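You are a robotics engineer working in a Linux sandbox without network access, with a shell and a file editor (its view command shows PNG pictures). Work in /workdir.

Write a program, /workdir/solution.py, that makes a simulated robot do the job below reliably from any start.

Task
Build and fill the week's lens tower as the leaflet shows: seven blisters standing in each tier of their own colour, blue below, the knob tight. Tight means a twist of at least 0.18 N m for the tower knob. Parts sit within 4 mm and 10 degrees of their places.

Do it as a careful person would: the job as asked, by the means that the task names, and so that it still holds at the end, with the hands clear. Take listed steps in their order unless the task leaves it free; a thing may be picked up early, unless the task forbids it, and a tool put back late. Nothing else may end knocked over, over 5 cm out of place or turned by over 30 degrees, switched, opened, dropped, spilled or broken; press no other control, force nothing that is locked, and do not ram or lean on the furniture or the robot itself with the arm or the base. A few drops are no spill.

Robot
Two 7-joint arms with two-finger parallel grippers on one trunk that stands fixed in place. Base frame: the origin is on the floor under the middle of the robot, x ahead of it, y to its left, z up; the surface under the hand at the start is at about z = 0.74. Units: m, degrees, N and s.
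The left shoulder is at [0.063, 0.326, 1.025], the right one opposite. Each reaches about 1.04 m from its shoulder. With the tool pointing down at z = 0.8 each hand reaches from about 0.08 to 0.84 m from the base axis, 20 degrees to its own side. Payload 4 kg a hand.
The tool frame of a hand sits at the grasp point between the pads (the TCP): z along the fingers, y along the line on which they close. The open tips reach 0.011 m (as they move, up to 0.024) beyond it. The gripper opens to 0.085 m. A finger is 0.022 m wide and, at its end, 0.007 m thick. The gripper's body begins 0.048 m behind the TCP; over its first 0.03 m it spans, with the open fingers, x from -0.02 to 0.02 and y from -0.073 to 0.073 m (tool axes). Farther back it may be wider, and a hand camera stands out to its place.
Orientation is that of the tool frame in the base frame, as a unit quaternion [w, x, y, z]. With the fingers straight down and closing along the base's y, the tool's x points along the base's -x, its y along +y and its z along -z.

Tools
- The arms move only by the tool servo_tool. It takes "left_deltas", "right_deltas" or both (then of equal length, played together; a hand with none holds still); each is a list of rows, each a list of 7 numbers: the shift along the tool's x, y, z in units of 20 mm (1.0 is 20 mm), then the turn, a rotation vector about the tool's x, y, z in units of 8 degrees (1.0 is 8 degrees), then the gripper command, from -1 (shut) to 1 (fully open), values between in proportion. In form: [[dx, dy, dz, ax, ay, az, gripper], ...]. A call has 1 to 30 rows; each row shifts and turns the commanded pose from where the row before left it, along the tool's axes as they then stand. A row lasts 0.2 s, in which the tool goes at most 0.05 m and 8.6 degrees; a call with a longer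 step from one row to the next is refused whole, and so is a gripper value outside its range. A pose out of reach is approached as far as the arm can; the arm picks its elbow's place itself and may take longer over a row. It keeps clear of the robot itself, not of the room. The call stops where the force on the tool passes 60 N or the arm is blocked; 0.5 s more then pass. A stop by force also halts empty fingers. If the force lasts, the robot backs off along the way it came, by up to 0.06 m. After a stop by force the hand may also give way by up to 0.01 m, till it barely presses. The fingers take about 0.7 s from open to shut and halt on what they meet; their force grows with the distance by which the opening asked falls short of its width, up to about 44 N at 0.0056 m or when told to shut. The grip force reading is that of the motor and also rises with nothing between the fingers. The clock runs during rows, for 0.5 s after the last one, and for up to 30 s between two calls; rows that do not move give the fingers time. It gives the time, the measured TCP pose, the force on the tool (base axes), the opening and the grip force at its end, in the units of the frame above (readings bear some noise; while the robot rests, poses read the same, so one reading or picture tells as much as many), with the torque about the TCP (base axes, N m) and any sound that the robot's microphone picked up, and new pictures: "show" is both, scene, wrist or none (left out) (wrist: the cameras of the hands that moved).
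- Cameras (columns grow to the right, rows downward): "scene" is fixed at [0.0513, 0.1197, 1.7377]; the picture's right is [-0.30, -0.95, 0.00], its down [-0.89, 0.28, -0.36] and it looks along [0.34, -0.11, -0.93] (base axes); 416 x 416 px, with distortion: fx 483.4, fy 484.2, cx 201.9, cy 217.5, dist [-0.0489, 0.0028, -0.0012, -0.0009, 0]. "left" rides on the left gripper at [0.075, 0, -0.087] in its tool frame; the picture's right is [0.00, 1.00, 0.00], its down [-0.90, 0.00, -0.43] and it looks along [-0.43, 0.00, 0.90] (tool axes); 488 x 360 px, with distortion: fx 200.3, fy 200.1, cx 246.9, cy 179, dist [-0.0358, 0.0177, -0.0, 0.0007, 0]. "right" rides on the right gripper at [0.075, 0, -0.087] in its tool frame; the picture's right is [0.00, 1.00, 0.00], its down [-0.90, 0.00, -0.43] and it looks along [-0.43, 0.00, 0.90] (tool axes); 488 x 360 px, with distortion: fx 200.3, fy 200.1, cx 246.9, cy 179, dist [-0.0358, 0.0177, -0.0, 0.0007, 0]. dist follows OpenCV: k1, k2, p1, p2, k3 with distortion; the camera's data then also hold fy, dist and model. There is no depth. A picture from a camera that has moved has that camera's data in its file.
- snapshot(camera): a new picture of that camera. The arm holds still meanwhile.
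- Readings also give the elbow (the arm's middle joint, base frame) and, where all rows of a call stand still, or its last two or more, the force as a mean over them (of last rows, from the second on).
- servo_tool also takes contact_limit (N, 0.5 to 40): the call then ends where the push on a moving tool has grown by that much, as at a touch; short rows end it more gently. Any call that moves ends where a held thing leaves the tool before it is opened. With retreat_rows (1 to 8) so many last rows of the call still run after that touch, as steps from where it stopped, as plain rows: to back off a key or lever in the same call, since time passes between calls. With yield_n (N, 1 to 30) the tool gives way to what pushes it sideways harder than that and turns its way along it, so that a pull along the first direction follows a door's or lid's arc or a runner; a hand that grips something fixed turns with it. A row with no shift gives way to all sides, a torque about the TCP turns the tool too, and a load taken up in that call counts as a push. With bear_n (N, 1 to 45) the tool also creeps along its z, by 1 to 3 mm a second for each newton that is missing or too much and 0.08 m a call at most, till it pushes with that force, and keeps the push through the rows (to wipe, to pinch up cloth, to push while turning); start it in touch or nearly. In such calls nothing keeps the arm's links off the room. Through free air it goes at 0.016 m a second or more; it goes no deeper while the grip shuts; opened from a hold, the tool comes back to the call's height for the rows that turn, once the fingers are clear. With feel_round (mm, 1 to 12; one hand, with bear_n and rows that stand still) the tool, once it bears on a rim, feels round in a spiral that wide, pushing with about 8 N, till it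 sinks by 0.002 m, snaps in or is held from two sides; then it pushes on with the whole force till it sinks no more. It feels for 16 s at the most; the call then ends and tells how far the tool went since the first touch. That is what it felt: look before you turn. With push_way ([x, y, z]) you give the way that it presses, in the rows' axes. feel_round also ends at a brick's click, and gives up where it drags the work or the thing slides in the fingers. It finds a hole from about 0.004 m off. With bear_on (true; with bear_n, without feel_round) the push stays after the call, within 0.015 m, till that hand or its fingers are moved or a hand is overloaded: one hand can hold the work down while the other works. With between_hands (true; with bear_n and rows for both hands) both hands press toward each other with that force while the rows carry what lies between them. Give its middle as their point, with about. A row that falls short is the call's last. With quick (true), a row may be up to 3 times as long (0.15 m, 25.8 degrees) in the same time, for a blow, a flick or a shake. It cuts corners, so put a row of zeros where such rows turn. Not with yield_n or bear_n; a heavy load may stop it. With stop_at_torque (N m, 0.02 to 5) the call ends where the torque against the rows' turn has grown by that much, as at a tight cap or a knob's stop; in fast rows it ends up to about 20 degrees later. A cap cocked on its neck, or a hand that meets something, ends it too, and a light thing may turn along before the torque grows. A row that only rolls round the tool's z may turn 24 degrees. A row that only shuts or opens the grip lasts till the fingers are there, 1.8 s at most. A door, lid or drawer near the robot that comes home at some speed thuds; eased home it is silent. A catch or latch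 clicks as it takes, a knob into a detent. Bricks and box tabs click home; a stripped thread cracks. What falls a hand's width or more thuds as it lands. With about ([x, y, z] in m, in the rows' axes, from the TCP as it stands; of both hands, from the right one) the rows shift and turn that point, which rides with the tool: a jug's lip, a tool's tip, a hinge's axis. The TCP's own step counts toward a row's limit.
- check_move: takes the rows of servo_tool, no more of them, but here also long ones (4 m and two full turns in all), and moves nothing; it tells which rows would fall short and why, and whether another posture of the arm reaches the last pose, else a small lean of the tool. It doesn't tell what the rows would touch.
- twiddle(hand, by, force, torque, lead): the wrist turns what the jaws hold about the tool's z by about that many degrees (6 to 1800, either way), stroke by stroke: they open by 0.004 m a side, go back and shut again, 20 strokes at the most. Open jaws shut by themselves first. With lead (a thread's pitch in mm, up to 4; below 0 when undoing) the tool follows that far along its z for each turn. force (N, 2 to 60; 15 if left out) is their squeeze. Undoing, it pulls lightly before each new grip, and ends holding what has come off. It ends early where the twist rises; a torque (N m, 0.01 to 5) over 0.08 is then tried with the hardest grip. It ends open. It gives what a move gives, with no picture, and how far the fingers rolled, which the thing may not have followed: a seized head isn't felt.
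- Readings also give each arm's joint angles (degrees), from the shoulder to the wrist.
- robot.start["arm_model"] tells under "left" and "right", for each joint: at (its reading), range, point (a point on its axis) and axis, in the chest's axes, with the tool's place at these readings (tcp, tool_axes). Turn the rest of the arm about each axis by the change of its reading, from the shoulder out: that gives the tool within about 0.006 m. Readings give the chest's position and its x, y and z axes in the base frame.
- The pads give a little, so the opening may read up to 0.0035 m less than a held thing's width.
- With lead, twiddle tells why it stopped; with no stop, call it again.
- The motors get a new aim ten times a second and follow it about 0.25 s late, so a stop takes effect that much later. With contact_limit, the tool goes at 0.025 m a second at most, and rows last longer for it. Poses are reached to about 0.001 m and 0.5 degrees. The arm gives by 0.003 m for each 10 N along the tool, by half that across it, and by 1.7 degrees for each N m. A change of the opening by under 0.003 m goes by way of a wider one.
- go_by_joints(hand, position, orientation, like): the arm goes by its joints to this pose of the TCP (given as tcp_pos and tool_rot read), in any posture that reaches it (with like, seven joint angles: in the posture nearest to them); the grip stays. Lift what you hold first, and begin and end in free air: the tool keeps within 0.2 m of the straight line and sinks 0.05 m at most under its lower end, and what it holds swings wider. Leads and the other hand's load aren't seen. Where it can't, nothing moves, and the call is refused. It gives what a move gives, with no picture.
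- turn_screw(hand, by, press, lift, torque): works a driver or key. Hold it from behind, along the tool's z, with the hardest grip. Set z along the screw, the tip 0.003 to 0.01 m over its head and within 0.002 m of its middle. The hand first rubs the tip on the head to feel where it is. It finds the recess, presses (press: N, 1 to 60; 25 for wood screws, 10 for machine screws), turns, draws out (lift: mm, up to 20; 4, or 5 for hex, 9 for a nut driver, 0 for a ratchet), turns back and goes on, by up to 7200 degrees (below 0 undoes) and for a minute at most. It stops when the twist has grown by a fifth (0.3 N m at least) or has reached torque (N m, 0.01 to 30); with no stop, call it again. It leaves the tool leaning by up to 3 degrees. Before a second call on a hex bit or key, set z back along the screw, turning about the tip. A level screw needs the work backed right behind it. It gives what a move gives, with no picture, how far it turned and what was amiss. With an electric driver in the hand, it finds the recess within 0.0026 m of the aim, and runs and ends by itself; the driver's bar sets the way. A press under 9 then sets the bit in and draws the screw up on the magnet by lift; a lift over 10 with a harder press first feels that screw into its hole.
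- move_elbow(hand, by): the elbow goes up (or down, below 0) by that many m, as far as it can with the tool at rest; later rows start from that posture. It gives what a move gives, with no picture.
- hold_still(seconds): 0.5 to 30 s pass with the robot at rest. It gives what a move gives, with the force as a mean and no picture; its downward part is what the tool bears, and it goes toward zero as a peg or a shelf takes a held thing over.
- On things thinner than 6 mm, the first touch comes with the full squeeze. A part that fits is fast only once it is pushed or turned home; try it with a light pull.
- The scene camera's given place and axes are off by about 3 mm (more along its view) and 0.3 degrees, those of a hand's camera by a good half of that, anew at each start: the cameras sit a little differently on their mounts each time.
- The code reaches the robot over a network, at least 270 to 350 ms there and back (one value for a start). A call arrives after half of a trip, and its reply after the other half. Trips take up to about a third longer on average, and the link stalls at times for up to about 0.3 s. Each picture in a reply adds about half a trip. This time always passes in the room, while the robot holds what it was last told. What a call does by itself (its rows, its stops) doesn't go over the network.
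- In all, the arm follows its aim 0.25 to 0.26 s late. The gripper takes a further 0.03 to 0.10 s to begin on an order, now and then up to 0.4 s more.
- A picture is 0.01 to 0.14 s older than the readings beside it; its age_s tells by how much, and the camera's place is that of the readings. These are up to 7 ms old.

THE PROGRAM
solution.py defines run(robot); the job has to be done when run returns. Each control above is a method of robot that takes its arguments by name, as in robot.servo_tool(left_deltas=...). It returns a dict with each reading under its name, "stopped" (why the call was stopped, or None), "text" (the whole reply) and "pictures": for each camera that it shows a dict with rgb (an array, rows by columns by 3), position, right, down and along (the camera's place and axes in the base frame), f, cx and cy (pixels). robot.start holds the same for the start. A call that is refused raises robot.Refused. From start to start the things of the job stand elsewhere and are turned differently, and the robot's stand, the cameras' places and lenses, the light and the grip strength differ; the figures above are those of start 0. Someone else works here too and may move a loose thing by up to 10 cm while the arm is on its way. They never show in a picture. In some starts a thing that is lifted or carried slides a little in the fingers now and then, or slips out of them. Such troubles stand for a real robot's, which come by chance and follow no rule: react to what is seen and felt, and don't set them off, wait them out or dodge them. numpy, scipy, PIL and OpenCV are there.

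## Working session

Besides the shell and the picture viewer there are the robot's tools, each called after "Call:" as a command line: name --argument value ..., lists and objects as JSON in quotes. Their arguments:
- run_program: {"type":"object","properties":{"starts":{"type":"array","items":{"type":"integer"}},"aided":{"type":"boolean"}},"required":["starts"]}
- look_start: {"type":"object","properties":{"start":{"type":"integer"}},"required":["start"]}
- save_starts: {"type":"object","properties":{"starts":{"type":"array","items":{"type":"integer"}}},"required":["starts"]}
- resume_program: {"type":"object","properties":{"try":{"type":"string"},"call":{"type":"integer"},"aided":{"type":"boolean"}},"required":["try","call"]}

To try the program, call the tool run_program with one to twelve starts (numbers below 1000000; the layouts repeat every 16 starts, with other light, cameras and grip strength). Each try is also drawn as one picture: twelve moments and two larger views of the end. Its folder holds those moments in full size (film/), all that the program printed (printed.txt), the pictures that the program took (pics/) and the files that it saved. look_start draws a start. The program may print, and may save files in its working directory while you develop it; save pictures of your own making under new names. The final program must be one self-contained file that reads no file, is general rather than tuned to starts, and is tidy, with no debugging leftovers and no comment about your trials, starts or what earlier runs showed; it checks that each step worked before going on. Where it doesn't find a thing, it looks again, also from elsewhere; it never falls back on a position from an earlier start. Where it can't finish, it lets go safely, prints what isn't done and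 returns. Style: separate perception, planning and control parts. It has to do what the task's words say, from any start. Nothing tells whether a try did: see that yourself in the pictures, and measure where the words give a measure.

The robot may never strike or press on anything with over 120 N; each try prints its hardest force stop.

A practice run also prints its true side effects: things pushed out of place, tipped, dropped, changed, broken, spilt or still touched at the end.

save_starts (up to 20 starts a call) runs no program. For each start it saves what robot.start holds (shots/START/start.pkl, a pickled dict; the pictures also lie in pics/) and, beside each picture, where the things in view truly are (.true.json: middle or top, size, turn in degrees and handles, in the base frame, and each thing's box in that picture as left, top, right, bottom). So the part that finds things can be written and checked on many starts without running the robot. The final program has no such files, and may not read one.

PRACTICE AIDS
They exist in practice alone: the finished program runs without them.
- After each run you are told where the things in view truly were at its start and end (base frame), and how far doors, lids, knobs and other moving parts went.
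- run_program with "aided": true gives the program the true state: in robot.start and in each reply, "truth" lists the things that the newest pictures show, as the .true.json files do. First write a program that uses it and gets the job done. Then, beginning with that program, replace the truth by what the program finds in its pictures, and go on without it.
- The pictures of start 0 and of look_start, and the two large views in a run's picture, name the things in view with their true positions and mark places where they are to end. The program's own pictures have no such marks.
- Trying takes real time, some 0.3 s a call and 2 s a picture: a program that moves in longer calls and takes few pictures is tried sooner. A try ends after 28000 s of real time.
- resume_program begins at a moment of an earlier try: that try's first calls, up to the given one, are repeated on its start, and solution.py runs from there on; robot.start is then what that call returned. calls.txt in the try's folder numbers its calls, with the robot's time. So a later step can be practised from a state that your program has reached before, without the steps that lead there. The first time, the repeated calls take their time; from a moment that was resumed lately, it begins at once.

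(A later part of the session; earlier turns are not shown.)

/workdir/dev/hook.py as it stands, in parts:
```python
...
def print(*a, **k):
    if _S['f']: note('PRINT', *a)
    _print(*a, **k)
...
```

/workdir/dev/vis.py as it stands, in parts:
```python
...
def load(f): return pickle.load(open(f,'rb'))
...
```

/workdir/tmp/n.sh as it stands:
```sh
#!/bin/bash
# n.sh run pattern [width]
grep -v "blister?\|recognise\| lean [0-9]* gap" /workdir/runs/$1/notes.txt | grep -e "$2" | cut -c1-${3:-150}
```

Call:
run_program --starts '[100,101,102,103,104,105,106,107,108,109,110,111]' --aided true

```text
start 100: the program ran to its end; ended at 1348 s after 660 calls; force stops 0; side effects: none; picture: runs/026_start100/film.png
truly, at the start (base frame, m): tower foot middle [0.471, 0.05, 0.829], turned -90.0 degrees; blue tier middle [0.496, 0.218, 0.765], turned -90.0 degrees; spacer ring middle [0.557, 0.332, 0.761], turned -113.0 degrees; blue lens blister middle [0.376, 0.165, 0.775], turned 0.0 degrees; blue lens blister middle [0.376, 0.217, 0.775], turned 0.0 degrees; blue lens blister middle [0.376, 0.269, 0.775], turned 0.0 degrees; blue lens blister middle [0.376, 0.321, 0.775], turned 0.0 degrees; blue lens blister middle [0.296, 0.191, 0.775], turned 0.0 degrees; blue lens blister middle [0.296, 0.243, 0.775], turned 0.0 degrees; blue lens blister middle [0.296, 0.295, 0.775], turned 0.0 degrees; purple tier middle [0.496, -0.118, 0.765], turned -90.0 degrees; spacer ring middle [0.276, -0.282, 0.757], turned -147.0 degrees; purple lens blister middle [0.376, -0.065, 0.775], turned 180.0 degrees; purple lens blister middle [0.376, -0.117, 0.775], turned 180.0 degrees; purple lens blister middle [0.376, -0.169, 0.775], turned 180.0 degrees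; purple lens blister middle [0.376, -0.221, 0.775], turned 180.0 degrees
truly, at the end (base frame, m): tower foot middle [0.471, 0.05, 0.829], turned -90.0 degrees; blue tier middle [0.472, 0.05, 0.781], turned -90.0 degrees; purple tier middle [0.471, 0.05, 0.841], turned -92.0 degrees; purple lens blister middle [0.431, 0.051, 0.851], turned 178.0 degrees; dust cover middle [0.472, 0.05, 0.892], turned 88.0 degrees; tower knob middle [0.471, 0.05, 0.91], turned -35.0 degrees; folded grey t-shirt middle [0.45, 0.548, 0.769], turned -89.0 degrees; folded grey t-shirt middle [0.457, 0.551, 0.749], turned -91.0 degrees
the blue blister slipped out of the left hand
the purple blister slipped out of the right hand
The tower is built and filled, and the knob is tight.

start 101: the program ran to its end; ended at 1348 s after 633 calls; force stops 0; side effects: none; picture: runs/026_start101/film.png
truly, at the start (base frame, m): tower foot middle [0.521, 0.0, 0.829], turned -90.0 degrees; blue tier middle [0.546, 0.168, 0.765], turned -90.0 degrees; spacer ring middle [0.51, 0.279, 0.761], turned -122.0 degrees; blue lens blister middle [0.426, 0.115, 0.775], turned 0.0 degrees; blue lens blister middle [0.426, 0.167, 0.775], turned 0.0 degrees; blue lens blister middle [0.426, 0.219, 0.775], turned 0.0 degrees; blue lens blister middle [0.426, 0.271, 0.775], turned 0.0 degrees; blue lens blister middle [0.346, 0.141, 0.775], turned 0.0 degrees; blue lens blister middle [0.346, 0.193, 0.775], turned 0.0 degrees; blue lens blister middle [0.346, 0.245, 0.775], turned 0.0 degrees; purple tier middle [0.548, -0.25, 0.765], turned -90.0 degrees; spacer ring middle [0.423, -0.35, 0.753], turned -97.0 degrees; purple lens blister middle [0.426, -0.115, 0.775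], turned 180.0 degrees; purple lens blister middle [0.426, -0.167, 0.775], turned 180.0 degrees; purple lens blister middle [0.426, -0.219, 0.775], turned 180.0 degrees; purple lens blister middle [0.426, -0.271, 0.775], turned 180.0 degrees
truly, at the end (base frame, m): tower foot middle [0.521, 0.0, 0.829], turned -90.0 degrees; blue tier middle [0.521, 0.0, 0.781], turned -90.0 degrees; blue lens blister middle [0.496, 0.032, 0.791], turned 128.0 degrees; blue lens blister middle [0.53, 0.038, 0.791], turned 77.0 degrees; blue lens blister middle [0.557, 0.017, 0.791], turned 26.0 degrees; purple tier middle [0.521, 0.0, 0.841], turned -91.0 degrees; purple lens blister middle [0.481, 0.001, 0.851], turned 180.0 degrees; purple lens blister middle [0.496, 0.032, 0.851], turned 129.0 degrees; purple lens blister middle [0.53, 0.04, 0.851], turned 77.0 degrees; purple lens blister middle [0.557, 0.017, 0.851], turned 25.0 degrees; dust cover middle [0.521, 0.001, 0.892], turned 107.0 degrees; tower knob middle [0.521, 0.0, 0.91], turned 76.0 degrees; folded grey t-shirt middle [0.5, 0.498, 0.769], turned -89.0 degrees; folded grey t-shirt middle [0.507, 0.501, 0.749], turned -91.0 degrees
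the purple blister slipped out of the right hand
the purple blister slipped out of the right hand
The tower is built and filled, and the knob is tight.

start 102: the program ran to its end; ended at 1462 s after 689 calls; force stops 0; side effects: none; picture: runs/026_start102/film.png
truly, at the start (base frame, m): tower foot middle [0.471, 0.05, 0.829], turned -90.0 degrees; blue tier middle [0.496, 0.267, 0.765], turned -74.0 degrees; spacer ring middle [0.305, 0.331, 0.761], turned 19.0 degrees; blue lens blister middle [0.376, 0.165, 0.775], turned 0.0 degrees; blue lens blister middle [0.376, 0.217, 0.775], turned 0.0 degrees; blue lens blister middle [0.376, 0.269, 0.775], turned 0.0 degrees; blue lens blister middle [0.376, 0.321, 0.775], turned 0.0 degrees; blue lens blister middle [0.296, 0.191, 0.775], turned 0.0 degrees; blue lens blister middle [0.296, 0.243, 0.775], turned 0.0 degrees; blue lens blister middle [0.296, 0.295, 0.775], turned 0.0 degrees; purple tier middle [0.496, -0.118, 0.765], turned -90.0 degrees; spacer ring middle [0.56, -0.264, 0.761], turned 96.0 degrees; purple lens blister middle [0.376, -0.065, 0.775], turned 180.0 degrees; purple lens blister middle [0.376, -0.117, 0.775], turned 180.0 degrees; purple lens blister middle [0.376, -0.169, 0.775], turned 180.0 degrees; purple lens blister middle [0.376, -0.221, 0.775], turned 180.0 degrees
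truly, at the end (base frame, m): tower foot middle [0.471, 0.05, 0.829], turned -90.0 degrees; blue tier middle [0.471, 0.05, 0.781], turned -92.0 degrees; blue lens blister middle [0.431, 0.052, 0.791], turned 179.0 degrees; blue lens blister middle [0.447, 0.083, 0.791], turned 127.0 degrees; purple tier middle [0.471, 0.05, 0.841], turned -90.0 degrees; purple lens blister middle [0.431, 0.05, 0.851], turned 180.0 degrees; purple lens blister middle [0.446, 0.082, 0.851], turned 128.0 degrees; dust cover middle [0.472, 0.05, 0.892], turned -85.0 degrees; tower knob middle [0.471, 0.05, 0.91], turned 108.0 degrees; folded grey t-shirt middle [0.45, 0.548, 0.769], turned -89.0 degrees; folded grey t-shirt middle [0.457, 0.551, 0.749], turned -91.0 degrees
the blue blister slipped out of the left hand
the blue blister slipped out of the left hand
the purple blister slipped out of the right hand
the purple blister slipped out of the right hand
The tower is built and filled, and the knob is tight.

start 103: the program ran to its end; ended at 1231 s after 590 calls; force stops 0; side effects: none; picture: runs/026_start103/film.png
truly, at the start (base frame, m): tower foot middle [0.471, 0.05, 0.829], turned -90.0 degrees; blue tier middle [0.511, 0.227, 0.765], turned -70.0 degrees; spacer ring middle [0.484, 0.343, 0.761], turned 141.0 degrees; blue lens blister middle [0.376, 0.165, 0.775], turned 0.0 degrees; blue lens blister middle [0.376, 0.217, 0.775], turned 0.0 degrees; blue lens blister middle [0.376, 0.269, 0.775], turned 0.0 degrees; blue lens blister middle [0.376, 0.321, 0.775], turned 0.0 degrees; blue lens blister middle [0.296, 0.191, 0.775], turned 0.0 degrees; blue lens blister middle [0.296, 0.243, 0.775], turned 0.0 degrees; blue lens blister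 middle [0.296, 0.295, 0.775], turned 0.0 degrees; purple tier middle [0.496, -0.118, 0.765], turned -90.0 degrees; spacer ring middle [0.268, -0.282, 0.757], turned -19.0 degrees; purple lens blister middle [0.376, -0.065, 0.775], turned 180.0 degrees; purple lens blister middle [0.376, -0.117, 0.775], turned 180.0 degrees; purple lens blister middle [0.376, -0.169, 0.775], turned 180.0 degrees; purple lens blister middle [0.376, -0.221, 0.775], turned 180.0 degrees
truly, at the end (base frame, m): tower foot middle [0.471, 0.05, 0.829], turned -90.0 degrees; blue tier middle [0.471, 0.05, 0.781], turned -90.0 degrees; blue lens blister middle [0.431, 0.05, 0.791], turned 179.0 degrees; blue lens blister middle [0.447, 0.081, 0.791], turned 128.0 degrees; purple tier middle [0.471, 0.05, 0.841], turned -90.0 degrees; purple lens blister middle [0.432, 0.05, 0.851], turned 180.0 degrees; purple lens blister middle [0.447, 0.082, 0.851], turned 128.0 degrees; dust cover middle [0.471, 0.05, 0.892], turned -180.0 degrees; tower knob middle [0.471, 0.05, 0.91], turned 124.0 degrees; folded grey t-shirt middle [0.45, 0.548, 0.769], turned -89.0 degrees; folded grey t-shirt middle [0.457, 0.551, 0.749], turned -91.0 degrees
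The tower is built and filled, and the knob is tight.

start 104: the program ran to its end; ended at 1428 s after 633 calls; force stops 0; side effects: none; picture: runs/026_start104/film.png
truly, at the start (base frame, m): tower foot middle [0.571, 0.05, 0.829], turned -90.0 degrees; blue tier middle [0.596, 0.218, 0.765], turned -90.0 degrees; spacer ring middle [0.683, 0.317, 0.757], turned 13.0 degrees; blue lens blister middle [0.476, 0.165, 0.775], turned 0.0 degrees; blue lens blister middle [0.476, 0.217, 0.775], turned 0.0 degrees; blue lens blister middle [0.476, 0.269, 0.775], turned 0.0 degrees; blue lens blister middle [0.476, 0.321, 0.775], turned 0.0 degrees; blue lens blister middle [0.396, 0.191, 0.775], turned 0.0 degrees; blue lens blister middle [0.396, 0.243, 0.775], turned 0.0 degrees; blue lens blister middle [0.396, 0.295, 0.775], turned 0.0 degrees; purple tier middle [0.596, -0.118, 0.765], turned -90.0 degrees; spacer ring middle [0.384, -0.243, 0.761], turned -178.0 degrees; purple lens blister middle [0.476, -0.065, 0.775], turned -180.0 degrees; purple lens blister middle [0.476, -0.117, 0.775], turned -180.0 degrees; purple lens blister middle [0.476, -0.169, 0.775], turned -180.0 degrees; purple lens blister middle [0.476, -0.221, 0.775], turned -180.0 degrees
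truly, at the end (base frame, m): tower foot middle [0.571, 0.05, 0.829], turned -90.0 degrees; blue tier middle [0.571, 0.05, 0.781], turned -91.0 degrees; purple tier middle [0.571, 0.051, 0.841], turned -92.0 degrees; purple lens blister middle [0.545, 0.02, 0.851], turned -130.0 degrees; dust cover middle [0.571, 0.05, 0.892], turned -86.0 degrees; tower knob middle [0.571, 0.05, 0.91], turned -26.0 degrees; folded grey t-shirt middle [0.55, 0.548, 0.769], turned -89.0 degrees; folded grey t-shirt middle [0.557, 0.551, 0.749], turned -91.0 degrees
the purple blister slipped out of the left hand
The tower is built and filled, and the knob is tight.

start 105: the program ran to its end; ended at 1380 s after 647 calls; force stops 0; side effects: none; picture: runs/026_start105/film.png
truly, at the start (base frame, m): tower foot middle [0.456, -0.038, 0.829], turned 2.0 degrees; blue tier middle [0.496, 0.118, 0.765], turned -90.0 degrees; spacer ring middle [0.579, 0.23, 0.759], turned 125.0 degrees; blue lens blister middle [0.376, 0.065, 0.775], turned 0.0 degrees; blue lens blister middle [0.376, 0.117, 0.775], turned 0.0 degrees; blue lens blister middle [0.376, 0.169, 0.775], turned 0.0 degrees; blue lens blister middle [0.376, 0.221, 0.775], turned 0.0 degrees; blue lens blister middle [0.296, 0.091, 0.775], turned 0.0 degrees; blue lens blister middle [0.296, 0.143, 0.775], turned 0.0 degrees; blue lens blister middle [0.296, 0.195, 0.775], turned 0.0 degrees; purple tier middle [0.496, -0.218, 0.765], turned -90.0 degrees; spacer ring middle [0.403, -0.426, 0.753], turned -75.0 degrees; purple lens blister middle [0.376, -0.165, 0.775], turned -180.0 degrees; purple lens blister middle [0.376, -0.217, 0.775], turned -180.0 degrees; purple lens blister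 middle [0.376, -0.269, 0.775], turned -180.0 degrees; purple lens blister middle [0.376, -0.321, 0.775], turned -180.0 degrees
truly, at the end (base frame, m): tower foot middle [0.456, -0.038, 0.829], turned 2.0 degrees; blue tier middle [0.456, -0.037, 0.781], turned -101.0 degrees; purple tier middle [0.456, -0.038, 0.841], turned -95.0 degrees; purple lens blister middle [0.416, -0.033, 0.851], turned 174.0 degrees; dust cover middle [0.456, -0.037, 0.892], turned -90.0 degrees; tower knob middle [0.456, -0.038, 0.91], turned 10.0 degrees; folded grey t-shirt middle [0.449, 0.448, 0.769], turned -89.0 degrees; folded grey t-shirt middle [0.456, 0.451, 0.749], turned -91.0 degrees
The tower is built and filled, and the knob is tight.

start 106: the program ran to its end; ended at 1298 s after 619 calls; force stops 0; side effects: none; picture: runs/026_start106/film.png
truly, at the start (base frame, m): tower foot middle [0.471, 0.05, 0.829], turned -90.0 degrees; blue tier middle [0.483, 0.236, 0.765], turned -84.0 degrees; spacer ring middle [0.549, 0.34, 0.761], turned -63.0 degrees; blue lens blister middle [0.376, 0.165, 0.775], turned 0.0 degrees; blue lens blister middle [0.376, 0.217, 0.775], turned 0.0 degrees; blue lens blister middle [0.376, 0.269, 0.775], turned 0.0 degrees; blue lens blister middle [0.376, 0.321, 0.775], turned 0.0 degrees; blue lens blister middle [0.296, 0.191, 0.775], turned 0.0 degrees; blue lens blister middle [0.296, 0.243, 0.775], turned 0.0 degrees; blue lens blister middle [0.296, 0.295, 0.775], turned 0.0 degrees; purple tier middle [0.496, -0.118, 0.765], turned -90.0 degrees; spacer ring middle [0.518, -0.375, 0.753], turned -81.0 degrees; purple lens blister middle [0.376, -0.065, 0.775], turned 180.0 degrees; purple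 lens blister middle [0.376, -0.117, 0.775], turned 180.0 degrees; purple lens blister middle [0.376, -0.169, 0.775], turned 180.0 degrees; purple lens blister middle [0.376, -0.221, 0.775], turned 180.0 degrees
truly, at the end (base frame, m): tower foot middle [0.471, 0.05, 0.829], turned -90.0 degrees; blue tier middle [0.472, 0.05, 0.781], turned -91.0 degrees; purple tier middle [0.472, 0.05, 0.841], turned -91.0 degrees; purple lens blister middle [0.432, 0.051, 0.851], turned 178.0 degrees; dust cover middle [0.472, 0.051, 0.892], turned 105.0 degrees; tower knob middle [0.471, 0.05, 0.91], turned 16.0 degrees; folded grey t-shirt middle [0.45, 0.548, 0.769], turned -89.0 degrees; folded grey t-shirt middle [0.457, 0.551, 0.749], turned -91.0 degrees
The tower is built and filled, and the knob is tight.

start 107: the program ran to its end; ended at 1365 s after 619 calls; force stops 0; side effects: none; picture: runs/026_start107/film.png
truly, at the start (base frame, m): tower foot middle [0.594, -0.054, 0.829], turned 12.0 degrees; blue tier middle [0.596, 0.118, 0.765], turned -90.0 degrees; spacer ring middle [0.656, 0.216, 0.761], turned -173.0 degrees; blue lens blister middle [0.476, 0.065, 0.775], turned 0.0 degrees; blue lens blister middle [0.476, 0.117, 0.775], turned 0.0 degrees; blue lens blister middle [0.476, 0.169, 0.775], turned 0.0 degrees; blue lens blister middle [0.476, 0.221, 0.775], turned 0.0 degrees; blue lens blister middle [0.396, 0.091, 0.775], turned 0.0 degrees; blue lens blister middle [0.396, 0.143, 0.775], turned 0.0 degrees; blue lens blister middle [0.396, 0.195, 0.775], turned 0.0 degrees; purple tier middle [0.685, -0.376, 0.763], turned -156.0 degrees; spacer ring middle [0.384, -0.408, 0.753], turned -123.0 degrees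; purple lens blister middle [0.476, -0.165, 0.775], turned 180.0 degrees; purple lens blister middle [0.476, -0.217, 0.775], turned 180.0 degrees; purple lens blister middle [0.476, -0.269, 0.775], turned 180.0 degrees; purple lens blister middle [0.476, -0.321, 0.775], turned 180.0 degrees
truly, at the end (base frame, m): tower foot middle [0.594, -0.054, 0.829], turned 12.0 degrees; blue tier middle [0.594, -0.054, 0.781], turned -39.0 degrees; purple tier middle [0.594, -0.054, 0.841], turned -142.0 degrees; purple lens blister middle [0.569, -0.084, 0.851], turned -129.0 degrees; dust cover middle [0.594, -0.054, 0.892], turned -95.0 degrees; folded grey t-shirt middle [0.55, 0.448, 0.769], turned -89.0 degrees; folded grey t-shirt middle [0.557, 0.451, 0.749], turned -91.0 degrees
the blue blister slipped out of the left hand
the knob slipped out of the right hand
The tower is built and filled, and the knob is tight.

start 108: the program ran to its end; ended at 1258 s after 592 calls; force stops 0; side effects: none; picture: runs/026_start108/film.png
truly, at the start (base frame, m): tower foot middle [0.521, 0.05, 0.829], turned -90.0 degrees; blue tier middle [0.555, 0.216, 0.765], turned -63.0 degrees; spacer ring middle [0.305, 0.331, 0.761], turned 99.0 degrees; blue lens blister middle [0.426, 0.165, 0.775], turned 0.0 degrees; blue lens blister middle [0.426, 0.217, 0.775], turned 0.0 degrees; blue lens blister middle [0.426, 0.269, 0.775], turned 0.0 degrees; blue lens blister middle [0.426, 0.321, 0.775], turned 0.0 degrees; blue lens blister middle [0.346, 0.191, 0.775], turned 0.0 degrees; blue lens blister middle [0.346, 0.243, 0.775], turned 0.0 degrees; blue lens blister middle [0.346, 0.295, 0.775], turned 0.0 degrees; purple tier middle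 [0.546, -0.118, 0.765], turned -90.0 degrees; spacer ring middle [0.301, -0.219, 0.761], turned -166.0 degrees; purple lens blister middle [0.426, -0.065, 0.775], turned -180.0 degrees; purple lens blister middle [0.426, -0.117, 0.775], turned -180.0 degrees; purple lens blister middle [0.426, -0.169, 0.775], turned -180.0 degrees; purple lens blister middle [0.426, -0.221, 0.775], turned -180.0 degrees
truly, at the end (base frame, m): tower foot middle [0.521, 0.05, 0.829], turned -90.0 degrees; blue tier middle [0.521, 0.051, 0.781], turned -91.0 degrees; purple tier middle [0.521, 0.05, 0.841], turned -39.0 degrees; purple lens blister middle [0.481, 0.051, 0.851], turned 180.0 degrees; purple lens blister middle [0.496, 0.019, 0.851], turned -129.0 degrees; dust cover middle [0.521, 0.051, 0.892], turned -86.0 degrees; tower knob middle [0.521, 0.05, 0.91], turned 104.0 degrees; folded grey t-shirt middle [0.499, 0.548, 0.769], turned -89.0 degrees; folded grey t-shirt middle [0.506, 0.551, 0.749], turned -91.0 degrees
The tower is built and filled, and the knob is tight.

start 109: the program ran to its end; ended at 1223 s after 581 calls; force stops 0; side effects: none; picture: runs/026_start109/film.png
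truly, at the start (base frame, m): tower foot middle [0.521, 0.05, 0.829], turned -90.0 degrees; blue tier middle [0.56, 0.227, 0.765], turned -5.0 degrees; spacer ring middle [0.494, 0.322, 0.761], turned 15.0 degrees; blue lens blister middle [0.426, 0.165, 0.775], turned 0.0 degrees; blue lens blister middle [0.426, 0.217, 0.775], turned 0.0 degrees; blue lens blister middle [0.426, 0.269, 0.775], turned 0.0 degrees; blue lens blister middle [0.426, 0.321, 0.775], turned 0.0 degrees; blue lens blister middle [0.346, 0.191, 0.775], turned 0.0 degrees; blue lens blister middle [0.346, 0.243, 0.775], turned 0.0 degrees; blue lens blister middle [0.346, 0.295, 0.775], turned 0.0 degrees; purple tier middle [0.546, -0.118, 0.765], turned -90.0 degrees; spacer ring middle [0.517, -0.227, 0.761], turned 24.0 degrees; purple lens blister middle [0.426, -0.065, 0.775], turned -180.0 degrees; purple lens blister middle [0.426, -0.117, 0.775], turned -180.0 degrees; purple lens blister middle [0.426, -0.169, 0.775], turned -180.0 degrees; purple lens blister middle [0.426, -0.221, 0.775], turned -180.0 degrees
truly, at the end (base frame, m): tower foot middle [0.521, 0.05, 0.829], turned -90.0 degrees; blue tier middle [0.521, 0.05, 0.781], turned -39.0 degrees; purple tier middle [0.521, 0.05, 0.841], turned -91.0 degrees; dust cover middle [0.521, 0.05, 0.892], turned -55.0 degrees; tower knob middle [0.521, 0.05, 0.91], turned -139.0 degrees; folded grey t-shirt middle [0.499, 0.548, 0.769], turned -89.0 degrees; folded grey t-shirt middle [0.506, 0.551, 0.749], turned -91.0 degrees
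The tower is built and filled, and the knob is tight.

start 110: the program ran to its end; ended at 1350 s after 647 calls; force stops 0; side effects: none; picture: runs/026_start110/film.png
truly, at the start (base frame, m): tower foot middle [0.521, 0.05, 0.829], turned -90.0 degrees; blue tier middle [0.569, 0.204, 0.765], turned -8.0 degrees; spacer ring middle [0.7, 0.309, 0.753], turned -74.0 degrees; blue lens blister middle [0.426, 0.165, 0.775], turned 0.0 degrees; blue lens blister middle [0.426, 0.217, 0.775], turned 0.0 degrees; blue lens blister middle [0.426, 0.269, 0.775], turned 0.0 degrees; blue lens blister middle [0.426, 0.321, 0.775], turned 0.0 degrees; blue lens blister middle [0.346, 0.191, 0.775], turned 0.0 degrees; blue lens blister middle [0.346, 0.243, 0.775], turned 0.0 degrees; blue lens blister middle [0.346, 0.295, 0.775], turned 0.0 degrees; purple tier middle [0.546, -0.118, 0.765], turned -90.0 degrees; spacer ring middle [0.707, -0.266, 0.753], turned 95.0 degrees; purple lens blister middle [0.426, -0.065, 0.775], turned -180.0 degrees; purple lens blister middle [0.426, -0.117, 0.775], turned -180.0 degrees; purple lens blister middle [0.426, -0.169, 0.775], turned -180.0 degrees; purple lens blister middle [0.426, -0.221, 0.775], turned -180.0 degrees
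truly, at the end (base frame, m): tower foot middle [0.521, 0.051, 0.829], turned -90.0 degrees; blue tier middle [0.521, 0.051, 0.781], turned -39.0 degrees; blue lens blister middle [0.482, 0.052, 0.791], turned 179.0 degrees; blue lens blister middle [0.497, 0.082, 0.791], turned 128.0 degrees; purple tier middle [0.521, 0.051, 0.841], turned -93.0 degrees; purple lens blister middle [0.481, 0.053, 0.851], turned 177.0 degrees; purple lens blister middle [0.498, 0.083, 0.851], turned 125.0 degrees; purple lens blister middle [0.532, 0.089, 0.851], turned 76.0 degrees; purple lens blister middle [0.558, 0.066, 0.851], turned 22.0 degrees; purple lens blister middle [0.495, 0.021, 0.851], turned -131.0 degrees; dust cover middle [0.521, 0.051, 0.892], turned 15.0 degrees; tower knob middle [0.521, 0.051, 0.91], turned -130.0 degrees; folded grey t-shirt middle [0.499, 0.548, 0.769], turned -89.0 degrees; folded grey t-shirt middle [0.506, 0.551, 0.749], turned -91.0 degrees
the purple tier does not go down the post
The tower is built and filled, and the knob is tight.

start 111: the program ran to its end; ended at 1325 s after 621 calls; force stops 0; side effects: none; picture: runs/026_start111/film.png
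truly, at the start (base frame, m): tower foot middle [0.471, 0.1, 0.829], turned -90.0 degrees; blue tier middle [0.496, 0.268, 0.765], turned -90.0 degrees; spacer ring middle [0.483, 0.374, 0.761], turned -21.0 degrees; blue lens blister middle [0.376, 0.215, 0.775], turned 0.0 degrees; blue lens blister middle [0.376, 0.267, 0.775], turned 0.0 degrees; blue lens blister middle [0.376, 0.319, 0.775], turned 0.0 degrees; blue lens blister middle [0.376, 0.371, 0.775], turned 0.0 degrees; blue lens blister middle [0.296, 0.241, 0.775], turned 0.0 degrees; blue lens blister middle [0.296, 0.293, 0.775], turned 0.0 degrees; blue lens blister middle [0.296, 0.345, 0.775], turned 0.0 degrees; purple tier middle [0.496, -0.068, 0.765], turned -90.0 degrees; spacer ring middle [0.555, -0.179, 0.761], turned -7.0 degrees; purple lens blister middle [0.376, -0.015, 0.775], turned 180.0 degrees; purple lens blister middle [0.376, -0.067, 0.775], turned 180.0 degrees; purple lens blister middle [0.376, -0.119, 0.775], turned 180.0 degrees; purple lens blister middle [0.376, -0.171, 0.775], turned 180.0 degrees
truly, at the end (base frame, m): tower foot middle [0.47, 0.101, 0.829], turned -90.0 degrees; blue tier middle [0.471, 0.101, 0.781], turned -89.0 degrees; blue lens blister middle [0.507, 0.085, 0.791], turned -24.0 degrees; blue lens blister middle [0.48, 0.062, 0.791], turned -76.0 degrees; blue lens blister middle [0.446, 0.069, 0.791], turned -127.0 degrees; blue lens blister middle [0.43, 0.1, 0.791], turned -179.0 degrees; purple tier middle [0.47, 0.101, 0.841], turned -92.0 degrees; purple lens blister middle [0.43, 0.102, 0.851], turned -180.0 degrees; purple lens blister middle [0.506, 0.083, 0.851], turned -27.0 degrees; purple lens blister middle [0.477, 0.062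, 0.851], turned -79.0 degrees; purple lens blister middle [0.444, 0.071, 0.851], turned -129.0 degrees; dust cover middle [0.47, 0.101, 0.892], turned -88.0 degrees; tower knob middle [0.47, 0.101, 0.91], turned 81.0 degrees; folded grey t-shirt middle [0.45, 0.598, 0.769], turned -89.0 degrees; folded grey t-shirt middle [0.457, 0.601, 0.749], turned -91.0 degrees
the purple tier slipped out of the right hand
The tower is built and filled, and the knob is tight.
```

```bash
cd /workdir; tmp/n.sh 026_start107 . 175 | sed -n '/knob/,$p' | grep -v "no way\|check" | tail -42; tail -5 runs/026_start107/printed.txt | cut -c1-300
```

```text
[512 973 p90 w23]    TRUE hold spacer [-0.7  0.1  0.2] z 931 {'yaw': -82.0, 'tilt': 0}
[512 973 p90 w23] hold spacer [0.6 0.2 0.1] [ 0.8 -0.8  1.1] [-1.  -0.8  0. ]
[512 973 p90 w23] tower foot share 0.93 n 30 moved [-0.4  0.8] -0.0 load
[517 983 p90 w24] lower spacer [-0.2  0.5  4.3] F [ 0.2  0.4 -0.2] 0
[522 988 p91 w24] tower purple tier share 1.00 n 47 moved [-0.1  0.8] -0.0 
[522 988 p91 w24] on post spacer share 1.00 n 44 [-0.3  0.   0.6] -0.0
[527 997 p92 w24] tower purple tier share 0.99 n 79 moved [1.1 0.1] -0.0 
[533 1010 p94 w24] grip lid left rank 0 w 30 lean 0 (406.6 -49.1 777.1 y120.0 t180.0)
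[537 1017 p94 w24] closed 31.0 [ 0.6 -0.7  0.3] [0.2 0.4 0.5]
[541 1024 p95 w25] hold lid [0.8 0.8 0.4] [-0.2  0.2  1.1] [ 0.   0.5 -0. ]
[541 1024 p95 w25] tower foot share 0.96 n 47 moved [ 0.2 -0.5] 0.0 load
[543 1030 p95 w25] lower lid [ 0.4 -0.1  0.7] F [-1.   0.3  2.7] 0
[548 1037 p96 w25] on post lid share 0.91 n 90 [-0.4 -0.5  1.1] -0.0
[553 1047 p97 w25] tower lid share 0.84 n 118 moved [ 0.1 -0.7] -0.0 
[559 1064 p99 w26] grip knob right rank 0 w 32 lean 0 (541.8 -427.9 777.0 y-90.0 t180.0)
[562 1071 p99 w26] closed 32.1 [ 0.5 -0.6 -0.1] [-0.8 -0.   0.6]
[565 1076 p99 w26] servo_tool stopped stopped in row 12 (right hand): the held thing left the tool; the commanded pose is now the measured one [0.3599, 0.4579, 1.0602] [0.5765
[565 1076 p99 w26] PRINT the knob slipped out of the right hand
[575 1094 p102 w27] either way [('0.87', 167, '(562.5 -279.3 748.2 y0.1 t2.9)'), ('0.79', 166, '(562.0 -279.6 766.6 y-180.0 t179.1)')]
[575 1094 p102 w27] hole [np.float64(0.0), np.float64(-0.299)]
[575 1094 p102 w27] fallen? 0.57 share 0.87 (562.1 -279.5 748.0 y0.0 t0.0) (562.5 -279.3 748.2 y0.1 t2.9)
[575 1094 p102 w27] find again knob [ 564.  -268.4  763. ] 3 ('(562.1 -279.5 748.0 y0.1 t0.0)', True)
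[581 1111 p104 w27] grip knob right rank 0 w 32 lean 0 (562.1 -279.5 777.0 y45.1 t180.0)
[584 1118 p104 w27] closed 31.3 [ 0.2 -0.2 -0.6] [ 0.2 -0.1 -0.7]
[588 1126 p105 w28] hold knob [0.6 0.6 0.1] [ 1.   1.7 -0.2] [ 1.2  0.2 -0. ]
[588 1126 p105 w28] tower foot share 0.87 n 47 moved [-0.  -0.4] 0.0 load
[590 1130 p105 w28] lower knob [-0.1 -0.2  7.2] F [-0.3 -0.7  3.4] 0
[595 1135 p106 w28] tower lid share 0.61 n 114 moved [-0.1 -1.3] -0.0 
[595 1135 p106 w28] on post knob share 0.67 n 58 [-0.3  0.1  7.1] -0.0
[598 1137 p107 w28] knob 0.59 (593.6 -54.0 909.1 y25.6 t0.0)
[602 1202 p107 w30] twiddle stopped None [0.3602, 0.4574, 1.0604] [0.5939, -0.0542, 0.9341]
[602 1202 p107 w30] twist 720.0 False (593.8 -54.1 932.8 y89.8 t179.2)
[604 1263 p107 w32] twiddle stopped None [0.3602, 0.4575, 1.0604] [0.5941, -0.0544, 0.9321]
[604 1263 p107 w32] twist 720.0 False (594.0 -54.3 930.8 y89.7 t179.2)
[609 1327 p107 w34] twiddle stopped None [0.3602, 0.4575, 1.0604] [0.5937, -0.0542, 0.9284]
[609 1327 p107 w34] twist 720.0 False (593.6 -54.1 927.1 y89.1 t179.4)
[611 1340 p107 w35] twiddle stopped the twist at the wrist rose to the torque asked for [0.3602, 0.4575, 1.0604] [0.5938, -0.054, 0.9299]
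[611 1340 p107 w35] twist 11.0 True (593.7 -53.9 928.6 y71.8 t179.9)
[617 1361 p108 w35] tower lid share 0.40 n 114 moved [-0.7  0. ] 0.0 
[617 1361 p108 w35] on post knob share 0.80 n 55 [ 0.1 -0.2 -0.4] 0.0
[619 1365 p108 w35] PRINT The tower is built and filled, and the knob is tight.
[619 1365 p108 w35] end cpu 167
the blue blister slipped out of the left hand
the knob slipped out of the right hand
The tower is built and filled, and the knob is tight.
```

View /workdir/runs/026_start107/film.png

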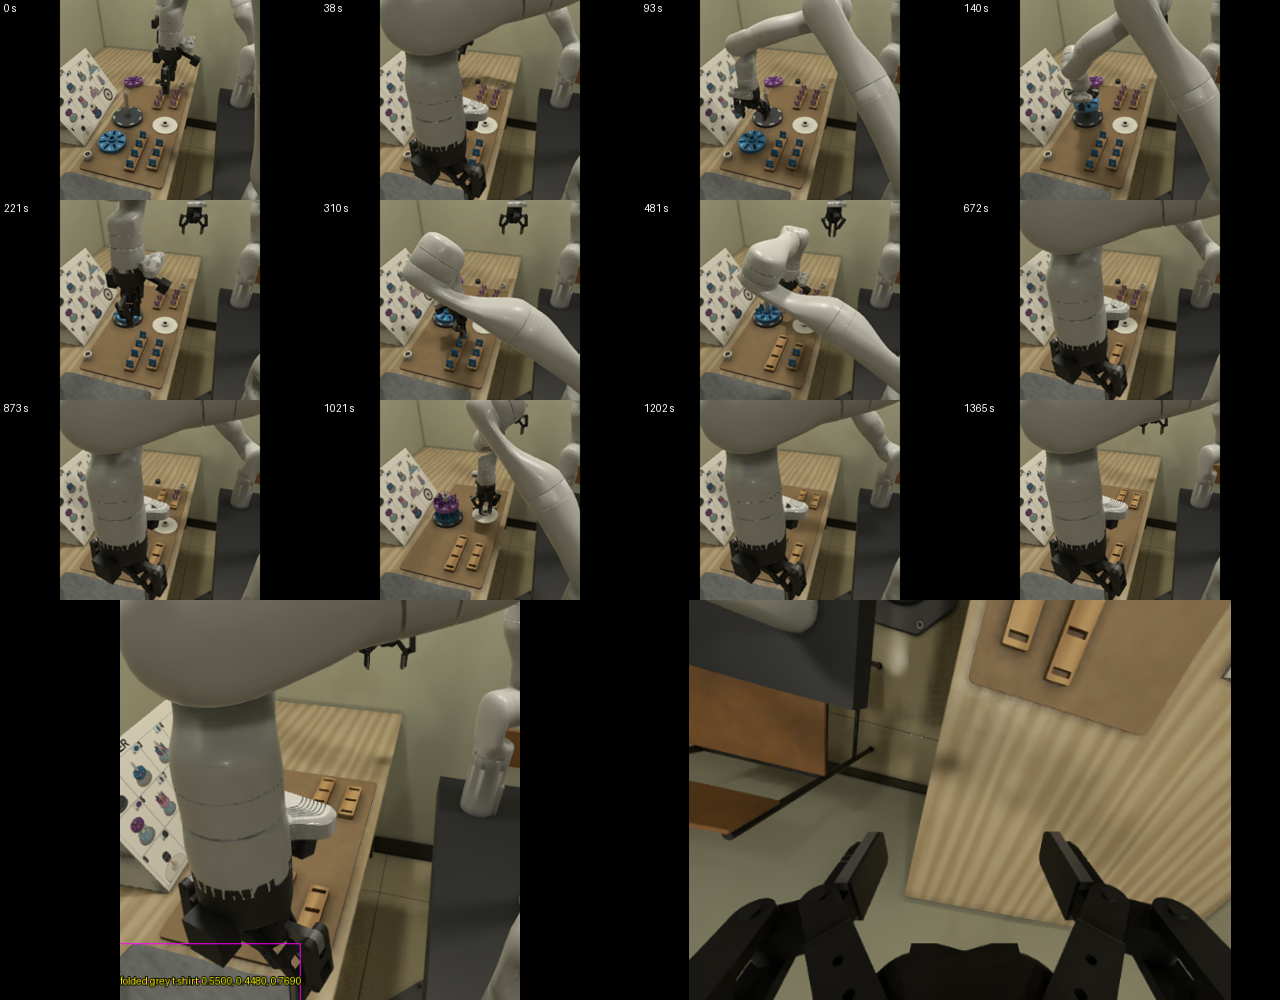

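```bash
cd /workdir; cat > dev/verify.py <<'E'
import sys,glob,pickle,numpy as np
def wrap(a,p=360): return (a+p/2)%p-p/2
for d in sorted(glob.glob('/workdir/runs/%s_*'%sys.argv[1])):
    L=pickle.load(open(d+'/log.pkl','rb')); last={}; slots={}; fmax=0
    for e in L:
        r=e.get('reply',{})
        for s in('left','right'):
            if s+'_ft_force' in r: fmax=max(fmax,np.linalg.norm(r[s+'_ft_force']))
        if not e.get('pics'): continue
        T=r.get('truth',[])
        for t in T:
            if 'blister' not in t['name'] and 'centre' in t:
                n=t['name']+(str(int(t['centre'][2]>.84)) if 'spacer' in t['name'] and t['centre'][2]>.8 else '')
                last[n]=t
        f=last.get('tower foot')
        for t in T:
            if 'blister' in t['name'] and f:
                c=np.array(t['centre']); o=c[:2]-f['centre'][:2]; col=t['name'].split()[0]
                if np.hypot(*o)<.06 and abs(c[2]-{'blue':.791,'purple':.851}[col])<.014:
                    a=np.degrees(np.arctan2(o[1],o[0]))-f['yaw']+90-180; k=int(np.round(a/(360/7)))%7
                    ang=np.radians(f['yaw']+90+180+k*360/7); seat=.04*np.array([np.cos(ang),np.sin(ang)])
                    slots[col,k]=(np.hypot(*(o-seat))*1e3,(c[2]-{'blue':.791,'purple':.851}[col])*1e3,wrap(t['yaw']-np.degrees(ang)),t.get('tilt',0))
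    S=np.array(list(slots.values())) if slots else np.zeros((1,4)); f=last['tower foot']
    print(d[-8:],'n',[sum(k[0]==c for k in slots) for c in('blue','purple')],'max xy,z,yaw,tilt',np.abs(S).max(0).round(1),'F %.0f'%fmax,
      [(n[:8],round(last[n]['centre'][2]*1e3),round(np.hypot(*(np.array(last[n]['centre'][:2])-f['centre'][:2]))*1e3,1)) for n in ('spacer ring0','spacer ring1','dust cover','tower knob') if n in last],
      [round(wrap(last[n]['yaw']-f['yaw'],360/7)) for n in('blue tier','purple tier') if n in last])
E
python dev/verify.py 026 | sed 's/np.float64//g'; tmp/n.sh 026_start110 "lower purple\|PRINT\|purple tier" 175 | grep -v "tower purple" | head -50
```

```text
start100 n [7, 5] max xy,z,yaw,tilt [ 78.9   0.  156.9   0. ] F 5 [('spacer r', 811, (1.0)), ('spacer r', 871, (1.0))] [0, -2]
start101 n [7, 6] max xy,z,yaw,tilt [ 78.7   0.  155.1   0. ] F 5 [('spacer r', 811, (1.0)), ('spacer r', 871, (1.0))] [0, -1]
start102 n [7, 5] max xy,z,yaw,tilt [ 79.2   0.  156.7   0. ] F 4 [('spacer r', 811, (0.0)), ('spacer r', 871, (0.0))] [-2, 0]
start103 n [7, 4] max xy,z,yaw,tilt [ 78.9   0.  155.1   0. ] F 4 [('spacer r', 811, (0.0)), ('spacer r', 871, (0.0))] [0, 0]
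start104 n [7, 5] max xy,z,yaw,tilt [ 79.4   0.  156.    0. ] F 5 [('spacer r', 811, (1.0)), ('spacer r', 871, (0.0))] [-1, -2]
start105 n [7, 4] max xy,z,yaw,tilt [ 79.4   0.  159.9   0. ] F 5 [('spacer r', 811, (1.0)), ('spacer r', 871, (0.0))] [0, 6]
start106 n [7, 5] max xy,z,yaw,tilt [ 79.8   0.  156.3   0. ] F 5 [('spacer r', 811, (0.0)), ('spacer r', 871, (1.0))] [-1, -1]
start107 n [7, 6] max xy,z,yaw,tilt [ 79.1   0.  155.6   0. ] F 4 [('spacer r', 811, (1.0)), ('spacer r', 871, (0.0))] [0, 0]
start108 n [6, 6] max xy,z,yaw,tilt [ 79.4   0.  155.9   0. ] F 4 [('spacer r', 811, (1.0)), ('spacer r', 871, (1.0))] [-1, 0]
start109 n [6, 5] max xy,z,yaw,tilt [ 78.9   0.  155.3   0. ] F 4 [('spacer r', 811, (0.0)), ('spacer r', 871, (0.0))] [0, -1]
start110 n [7, 4] max xy,z,yaw,tilt [ 78.9   0.  158.    0. ] F 5 [('spacer r', 811, (0.0)), ('spacer r', 871, (0.0))] [0, -3]
start111 n [7, 4] max xy,z,yaw,tilt [ 78.6   0.  157.4   0. ] F 6 [('spacer r', 811, (0.0)), ('spacer r', 871, (0.0))] [1, -2]
[45 69 p12 w2] stock purple tier (546.1 -117.6 748.0 y25.9 t0.0)
[294 524 p55 w13] grip purple tier right rank 0 w 34 lean 0 (546.3 -117.8 792.7 y-64.1 t180.0)
[302 539 p56 w13]    TRUE hold purple tier [1.5 0.6 0.4] z 931 {'yaw': -90.0, 'tilt': 0}
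[302 539 p56 w13] hold purple tier [1.  1.  0.3] [1.1 0.2 0.6] [ 0.6 -0.2 -0. ]
[307 551 p56 w14] lower purple tier [ 0.3 -0.5  7.4] F [-0.4 -1.4  0.2] 0
[309 554 p56 w14] lower purple tier [-0.  -0.4  7.3] F [-0.1  0.1  1.3] 0
[311 557 p56 w14] lower purple tier [-0.4 -0.2  7.5] F [-0.2  0.4  1.1] 0
[313 560 p56 w14] lower purple tier [ 0.3 -0.2  7.2] F [-0.1 -0.6  0.4] 0
[315 562 p56 w14] lower purple tier [-0.  -0.3  7.3] F [0.3 0.1 0.3] 0
[317 565 p56 w14] lower purple tier [ 0.1 -0.5  7.3] F [ 0.  -0.2 -1. ] 0
[319 568 p56 w14] lower purple tier [-0.3 -0.8  7.3] F [-0.1  1.2 -0.3] 0
[321 570 p56 w14] lower purple tier [ 0.2 -0.4  7.4] F [-1.  -0.1  0.1] 0
[323 573 p56 w15] lower purple tier [-0.3 -0.6  7.4] F [0.3 0.  0.7] 0
[325 576 p56 w15] lower purple tier [-0.1 -0.2  7.4] F [ 0.6 -1.8  1.1] 0
[327 579 p56 w15] lower purple tier [-0.2 -0.3  7.4] F [-0.7  0.4  0.6] 0
[329 582 p56 w15] lower purple tier [-0.2 -0.4  7.3] F [-0.8 -0.8  0.9] 0
[331 584 p56 w15] lower purple tier [-0.5 -0.4  7.4] F [ 0.5 -0.6  0.6] 0
[333 587 p56 w15] lower purple tier [-0.2 -0.7  7.2] F [-1.1  1.8  0.2] 0
[335 590 p56 w15] lower purple tier [-0.6 -0.4  7.2] F [0.8 0.3 0.4] 0
[337 593 p56 w15] lower purple tier [-0.8 -0.3  7.3] F [-0.3 -0.3  1.1] 0
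[338 594 p56 w15] PRINT the purple tier does not go down the post
[343 611 p56 w16] put down purple tier True (570.0 -140.0 748.0 y30.0 t0.0) True [ 0.8 -0.3  7.6] [-0.6  0.3 -0.4]
[355 631 p59 w16] grip purple tier right rank 0 w 34 lean 0 (570.3 -140.0 792.7 y-60.0 t180.0)
[362 645 p60 w17]    TRUE hold purple tier [ 1.6 -0.6  1.5] z 932 {'yaw': -90.0, 'tilt': 1}
[362 645 p60 w17] hold purple tier [1.  1.  0.3] [ 1.3 -0.2  0.2] [ 0.5 -0.6  0.2]
[367 657 p60 w17] lower purple tier [-0.2 -1.   0.8] F [1.6 0.9 0.1] 0
[372 662 p61 w17] on post purple tier share 1.00 n 206 [-0.9 -0.5 -0.7] -0.1
[647 1350 p100 w36] PRINT The tower is built and filled, and the knob is tight.
```

```bash
cd /workdir; sed -i "s/-f\['yaw'\]+90-180/-f['yaw']-90-180/" dev/verify.py; python dev/verify.py 026 | sed 's/np.float64//g' | cut -c1-80; for s in 100 101 102 103 104 105 106 107 108 109 110 111; do echo "== $s"; tmp/n.sh 026_start$s "PRINT\|find again\|touched\|put down\|pressed\|REFUSED\|SOUND\|rank [1-9]" 150 | grep -v "built and filled"; done
```

```text
start100 n [7, 4] max xy,z,yaw,tilt [1.5 0.  2.6 0. ] F 5 [('spacer r', 811, (1.
start101 n [7, 5] max xy,z,yaw,tilt [1.3 0.  1.3 0. ] F 5 [('spacer r', 811, (1.
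start102 n [7, 4] max xy,z,yaw,tilt [2.  0.  2.4 0. ] F 4 [('spacer r', 811, (0.
start103 n [7, 4] max xy,z,yaw,tilt [1.4 0.  1.  0. ] F 4 [('spacer r', 811, (0.
start104 n [7, 4] max xy,z,yaw,tilt [2.  0.  1.7 0. ] F 5 [('spacer r', 811, (1.
start105 n [7, 4] max xy,z,yaw,tilt [4.8 0.  5.6 0. ] F 5 [('spacer r', 811, (1.
start106 n [7, 4] max xy,z,yaw,tilt [2.1 0.  2.4 0. ] F 5 [('spacer r', 811, (0.
start107 n [7, 5] max xy,z,yaw,tilt [1.2 0.  1.3 0. ] F 4 [('spacer r', 811, (1.
start108 n [7, 6] max xy,z,yaw,tilt [1.5 0.  1.6 0. ] F 4 [('spacer r', 811, (1.
start109 n [7, 4] max xy,z,yaw,tilt [1.5 0.  1.  0. ] F 4 [('spacer r', 811, (0.
start110 n [7, 4] max xy,z,yaw,tilt [2.5 0.  3.7 0. ] F 5 [('spacer r', 811, (0.
start111 n [7, 4] max xy,z,yaw,tilt [1.7 0.  3.1 0. ] F 6 [('spacer r', 811, (0.
== 100
[112 202 p27 w6] PRINT the blue blister slipped out of the left hand
[125 226 p31 w6] find again blue blister [376.5 164.5 763. ] 3 ('(377.0 164.6 752.0 y0.2 t0.0)', True)
[385 685 p70 w17] grip purple blister right rank 1 w 2 lean 20 (301.7 -192.2 809.1 y179.9 t160.0)
[394 704 p70 w18] put down purple blister True (495.0 -155.0 748.0 y150.0 t0.0) True [ 0.8  0.  -0.2] [-0.1 -0.3  0.3]
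[424 752 p74 w19] PRINT the purple blister slipped out of the right hand
[437 772 p78 w19] find again purple blister [377.  -65.8 763. ] 3 ('(375.8 -65.1 752.0 y179.9 t0.0)', True)
[610 1072 p108 w27] find again knob [288.2 -46.  763. ] 3 ('(319.5 37.4 748.0 y-0.0 t0.0)', True)
== 101
[311 578 p59 w14] PRINT the purple blister slipped out of the right hand
[325 605 p63 w15] find again purple blister [ 426.9 -114.8  763. ] 3 ('(425.9 -114.9 752.0 y179.5 t0.0)', True)
[354 665 p67 w16] PRINT the purple blister slipped out of the right hand
[367 685 p71 w17] find again purple blister [ 505.6 -111.9  763. ] 3 ('(505.6 -113.4 748.0 y2.4 t0.0)', True)
[495 903 p87 w22] grip purple blister right rank 1 w 2 lean 20 (351.5 -242.2 809.1 y179.0 t160.0)
[503 920 p87 w22] put down purple blister True (540.0 -245.0 748.0 y150.0 t0.0) True [-0.6  0.4  0.1] [ 0.1 -1.   0.6]
== 102
[179 327 p36 w8] PRINT the blue blister slipped out of the left hand
[192 349 p40 w9] find again blue blister [379.6 181.5 763. ] 3 ('(381.3 189.1 764.4 y-90.3 t0.0)', False)
[244 450 p46 w11] PRINT the blue blister slipped out of the left hand
[257 473 p50 w12] find again blue blister [296.6 242.5 763. ] 3 ('(297.5 242.8 752.0 y0.3 t0.0)', True)
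[408 764 p74 w19] grip purple blister right rank 1 w 2 lean 20 (301.1 -192.3 809.1 y179.7 t160.0)
[419 786 p74 w19] put down purple blister True (495.0 -155.0 748.0 y150.0 t0.0) True [-0.5 -0.7  0. ] [-0.1 -1.  -0.1]
[501 914 p84 w22] PRINT the purple blister slipped out of the right hand
[514 939 p88 w23] find again purple blister [ 376.1 -168.4  763. ] 3 ('(376.0 -169.0 752.0 y179.4 t0.0)', True)
[524 966 p89 w23] PRINT the purple blister slipped out of the right hand
[537 991 p93 w24] find again purple blister [ 376.3 -168.5  763. ] 3 ('(376.3 -169.2 752.0 y179.6 t0.0)', True)
== 103
[182 325 p37 w8] pressed [-0.4 -0.9  1. ] [-0.9  0.1  0.4]
[449 795 p77 w20] grip purple blister right rank 1 w 2 lean 20 (301.5 -192.1 809.1 y179.6 t160.0)
[461 816 p77 w20] put down purple blister True (495.0 -155.0 748.0 y150.0 t0.0) True [-0.4 -0.4 -0.1] [-0.5  0.1  1.1]
== 104
[434 822 p74 w20] PRINT the purple blister slipped out of the left hand
[449 855 p78 w21] find again purple blister [516.7 -69.1 763. ] 3 ('(523.2 -69.9 753.1 y126.1 t90.0)', False)
[454 876 p78 w21] grip purple blister left rank 2 w 28 lean 90 (537.7 -76.8 773.7 y154.4 t180.0)
[462 899 p78 w22] put down purple blister False (588.5 185.1 752.0 y-75.0 t90.0) True [-0.  -1.   1.1] [ 0.2  0.1 -0.4]
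[473 918 p81 w22] find again purple blister [600. 205. 763.] 3 ('(588.1 182.5 753.0 y-68.6 t90.0)', False)
[475 928 p81 w22] grip purple blister left rank 1 w 28 lean 40 (603.4 208.7 773.6 y59.7 t130.0)
[487 952 p81 w23] put down purple blister True (555.0 205.0 748.0 y-60.0 t0.0) True [-0.2 -0.8  1.6] [-0.7  0.1  0.7]
== 105
[238 440 p43 w11] pressed [-1.4 -0.4  0.6] [0.7 0.2 2.6]
[440 806 p74 w20] grip purple blister right rank 1 w 2 lean 20 (300.0 -240.4 809.1 y178.9 t160.0)
[450 826 p74 w20] put down purple blister True (525.0 -170.0 748.0 y150.0 t0.0) True [ 0.7 -0.5 -0.1] [-0.1 -0.3  0.7]
[470 866 p76 w21] pressed [-0.9  1.8 -0.7] [1.4 0.2 2.2]
[477 877 p78 w22] grip purple blister right rank 1 w 2 lean 20 (301.0 -292.3 809.1 y179.3 t160.0)
[485 896 p78 w22] put down purple blister True (525.0 -185.0 748.0 y150.0 t0.0) True [-0.8 -0.1 -0.2] [-0.2  0.5  0.6]
== 106
[368 665 p65 w16] grip purple blister right rank 1 w 2 lean 20 (301.5 -192.3 809.1 y179.5 t160.0)
[377 683 p65 w17] put down purple blister True (495.0 -155.0 748.0 y150.0 t0.0) True [-0.4 -0.5 -0.2] [-0.6  0.3  1.7]
[543 968 p91 w24] find again lid [309.6  35.1 763. ] 3 ('(309.5 34.7 748.0 y0.0 t0.0)', True)
== 107
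[123 248 p29 w6] PRINT the blue blister slipped out of the left hand
[139 294 p33 w7] find again blue blister [476.3  66.1 763. ] 3 ('(476.3 65.7 752.0 y1.4 t0.0)', True)
[565 1076 p99 w26] PRINT the knob slipped out of the right hand
[575 1094 p102 w27] find again knob [ 564.  -268.4  763. ] 3 ('(562.1 -279.5 748.0 y0.1 t0.0)', True)
== 108
[296 521 p58 w13] find again purple tier [ 545.9 -117.6  763. ] 3 ('(513.2 -193.9 748.0 y25.4 t0.0)', True)
[514 924 p95 w23] find again lid [354.9  50.  763. ] 3 ('(355.8 50.4 748.0 y-0.0 t0.0)', True)
== 109
[127 230 p28 w6] pressed [-0.2 -0.1  1.4] [-0.7  1.   3.2]
== 110
[338 594 p56 w15] PRINT the purple tier does not go down the post
[343 611 p56 w16] put down purple tier True (570.0 -140.0 748.0 y30.0 t0.0) True [ 0.8 -0.3  7.6] [-0.6  0.3 -0.4]
== 111
[252 462 p46 w11] pressed [ 1.1 -0.1  1. ] [0.4 1.3 1.4]
[303 558 p55 w14] PRINT the purple tier slipped out of the right hand
[313 574 p58 w15] find again purple tier [494.7 -66.1 763. ] 3 ('(473.9 -60.3 748.0 y31.7 t0.0)', True)
```

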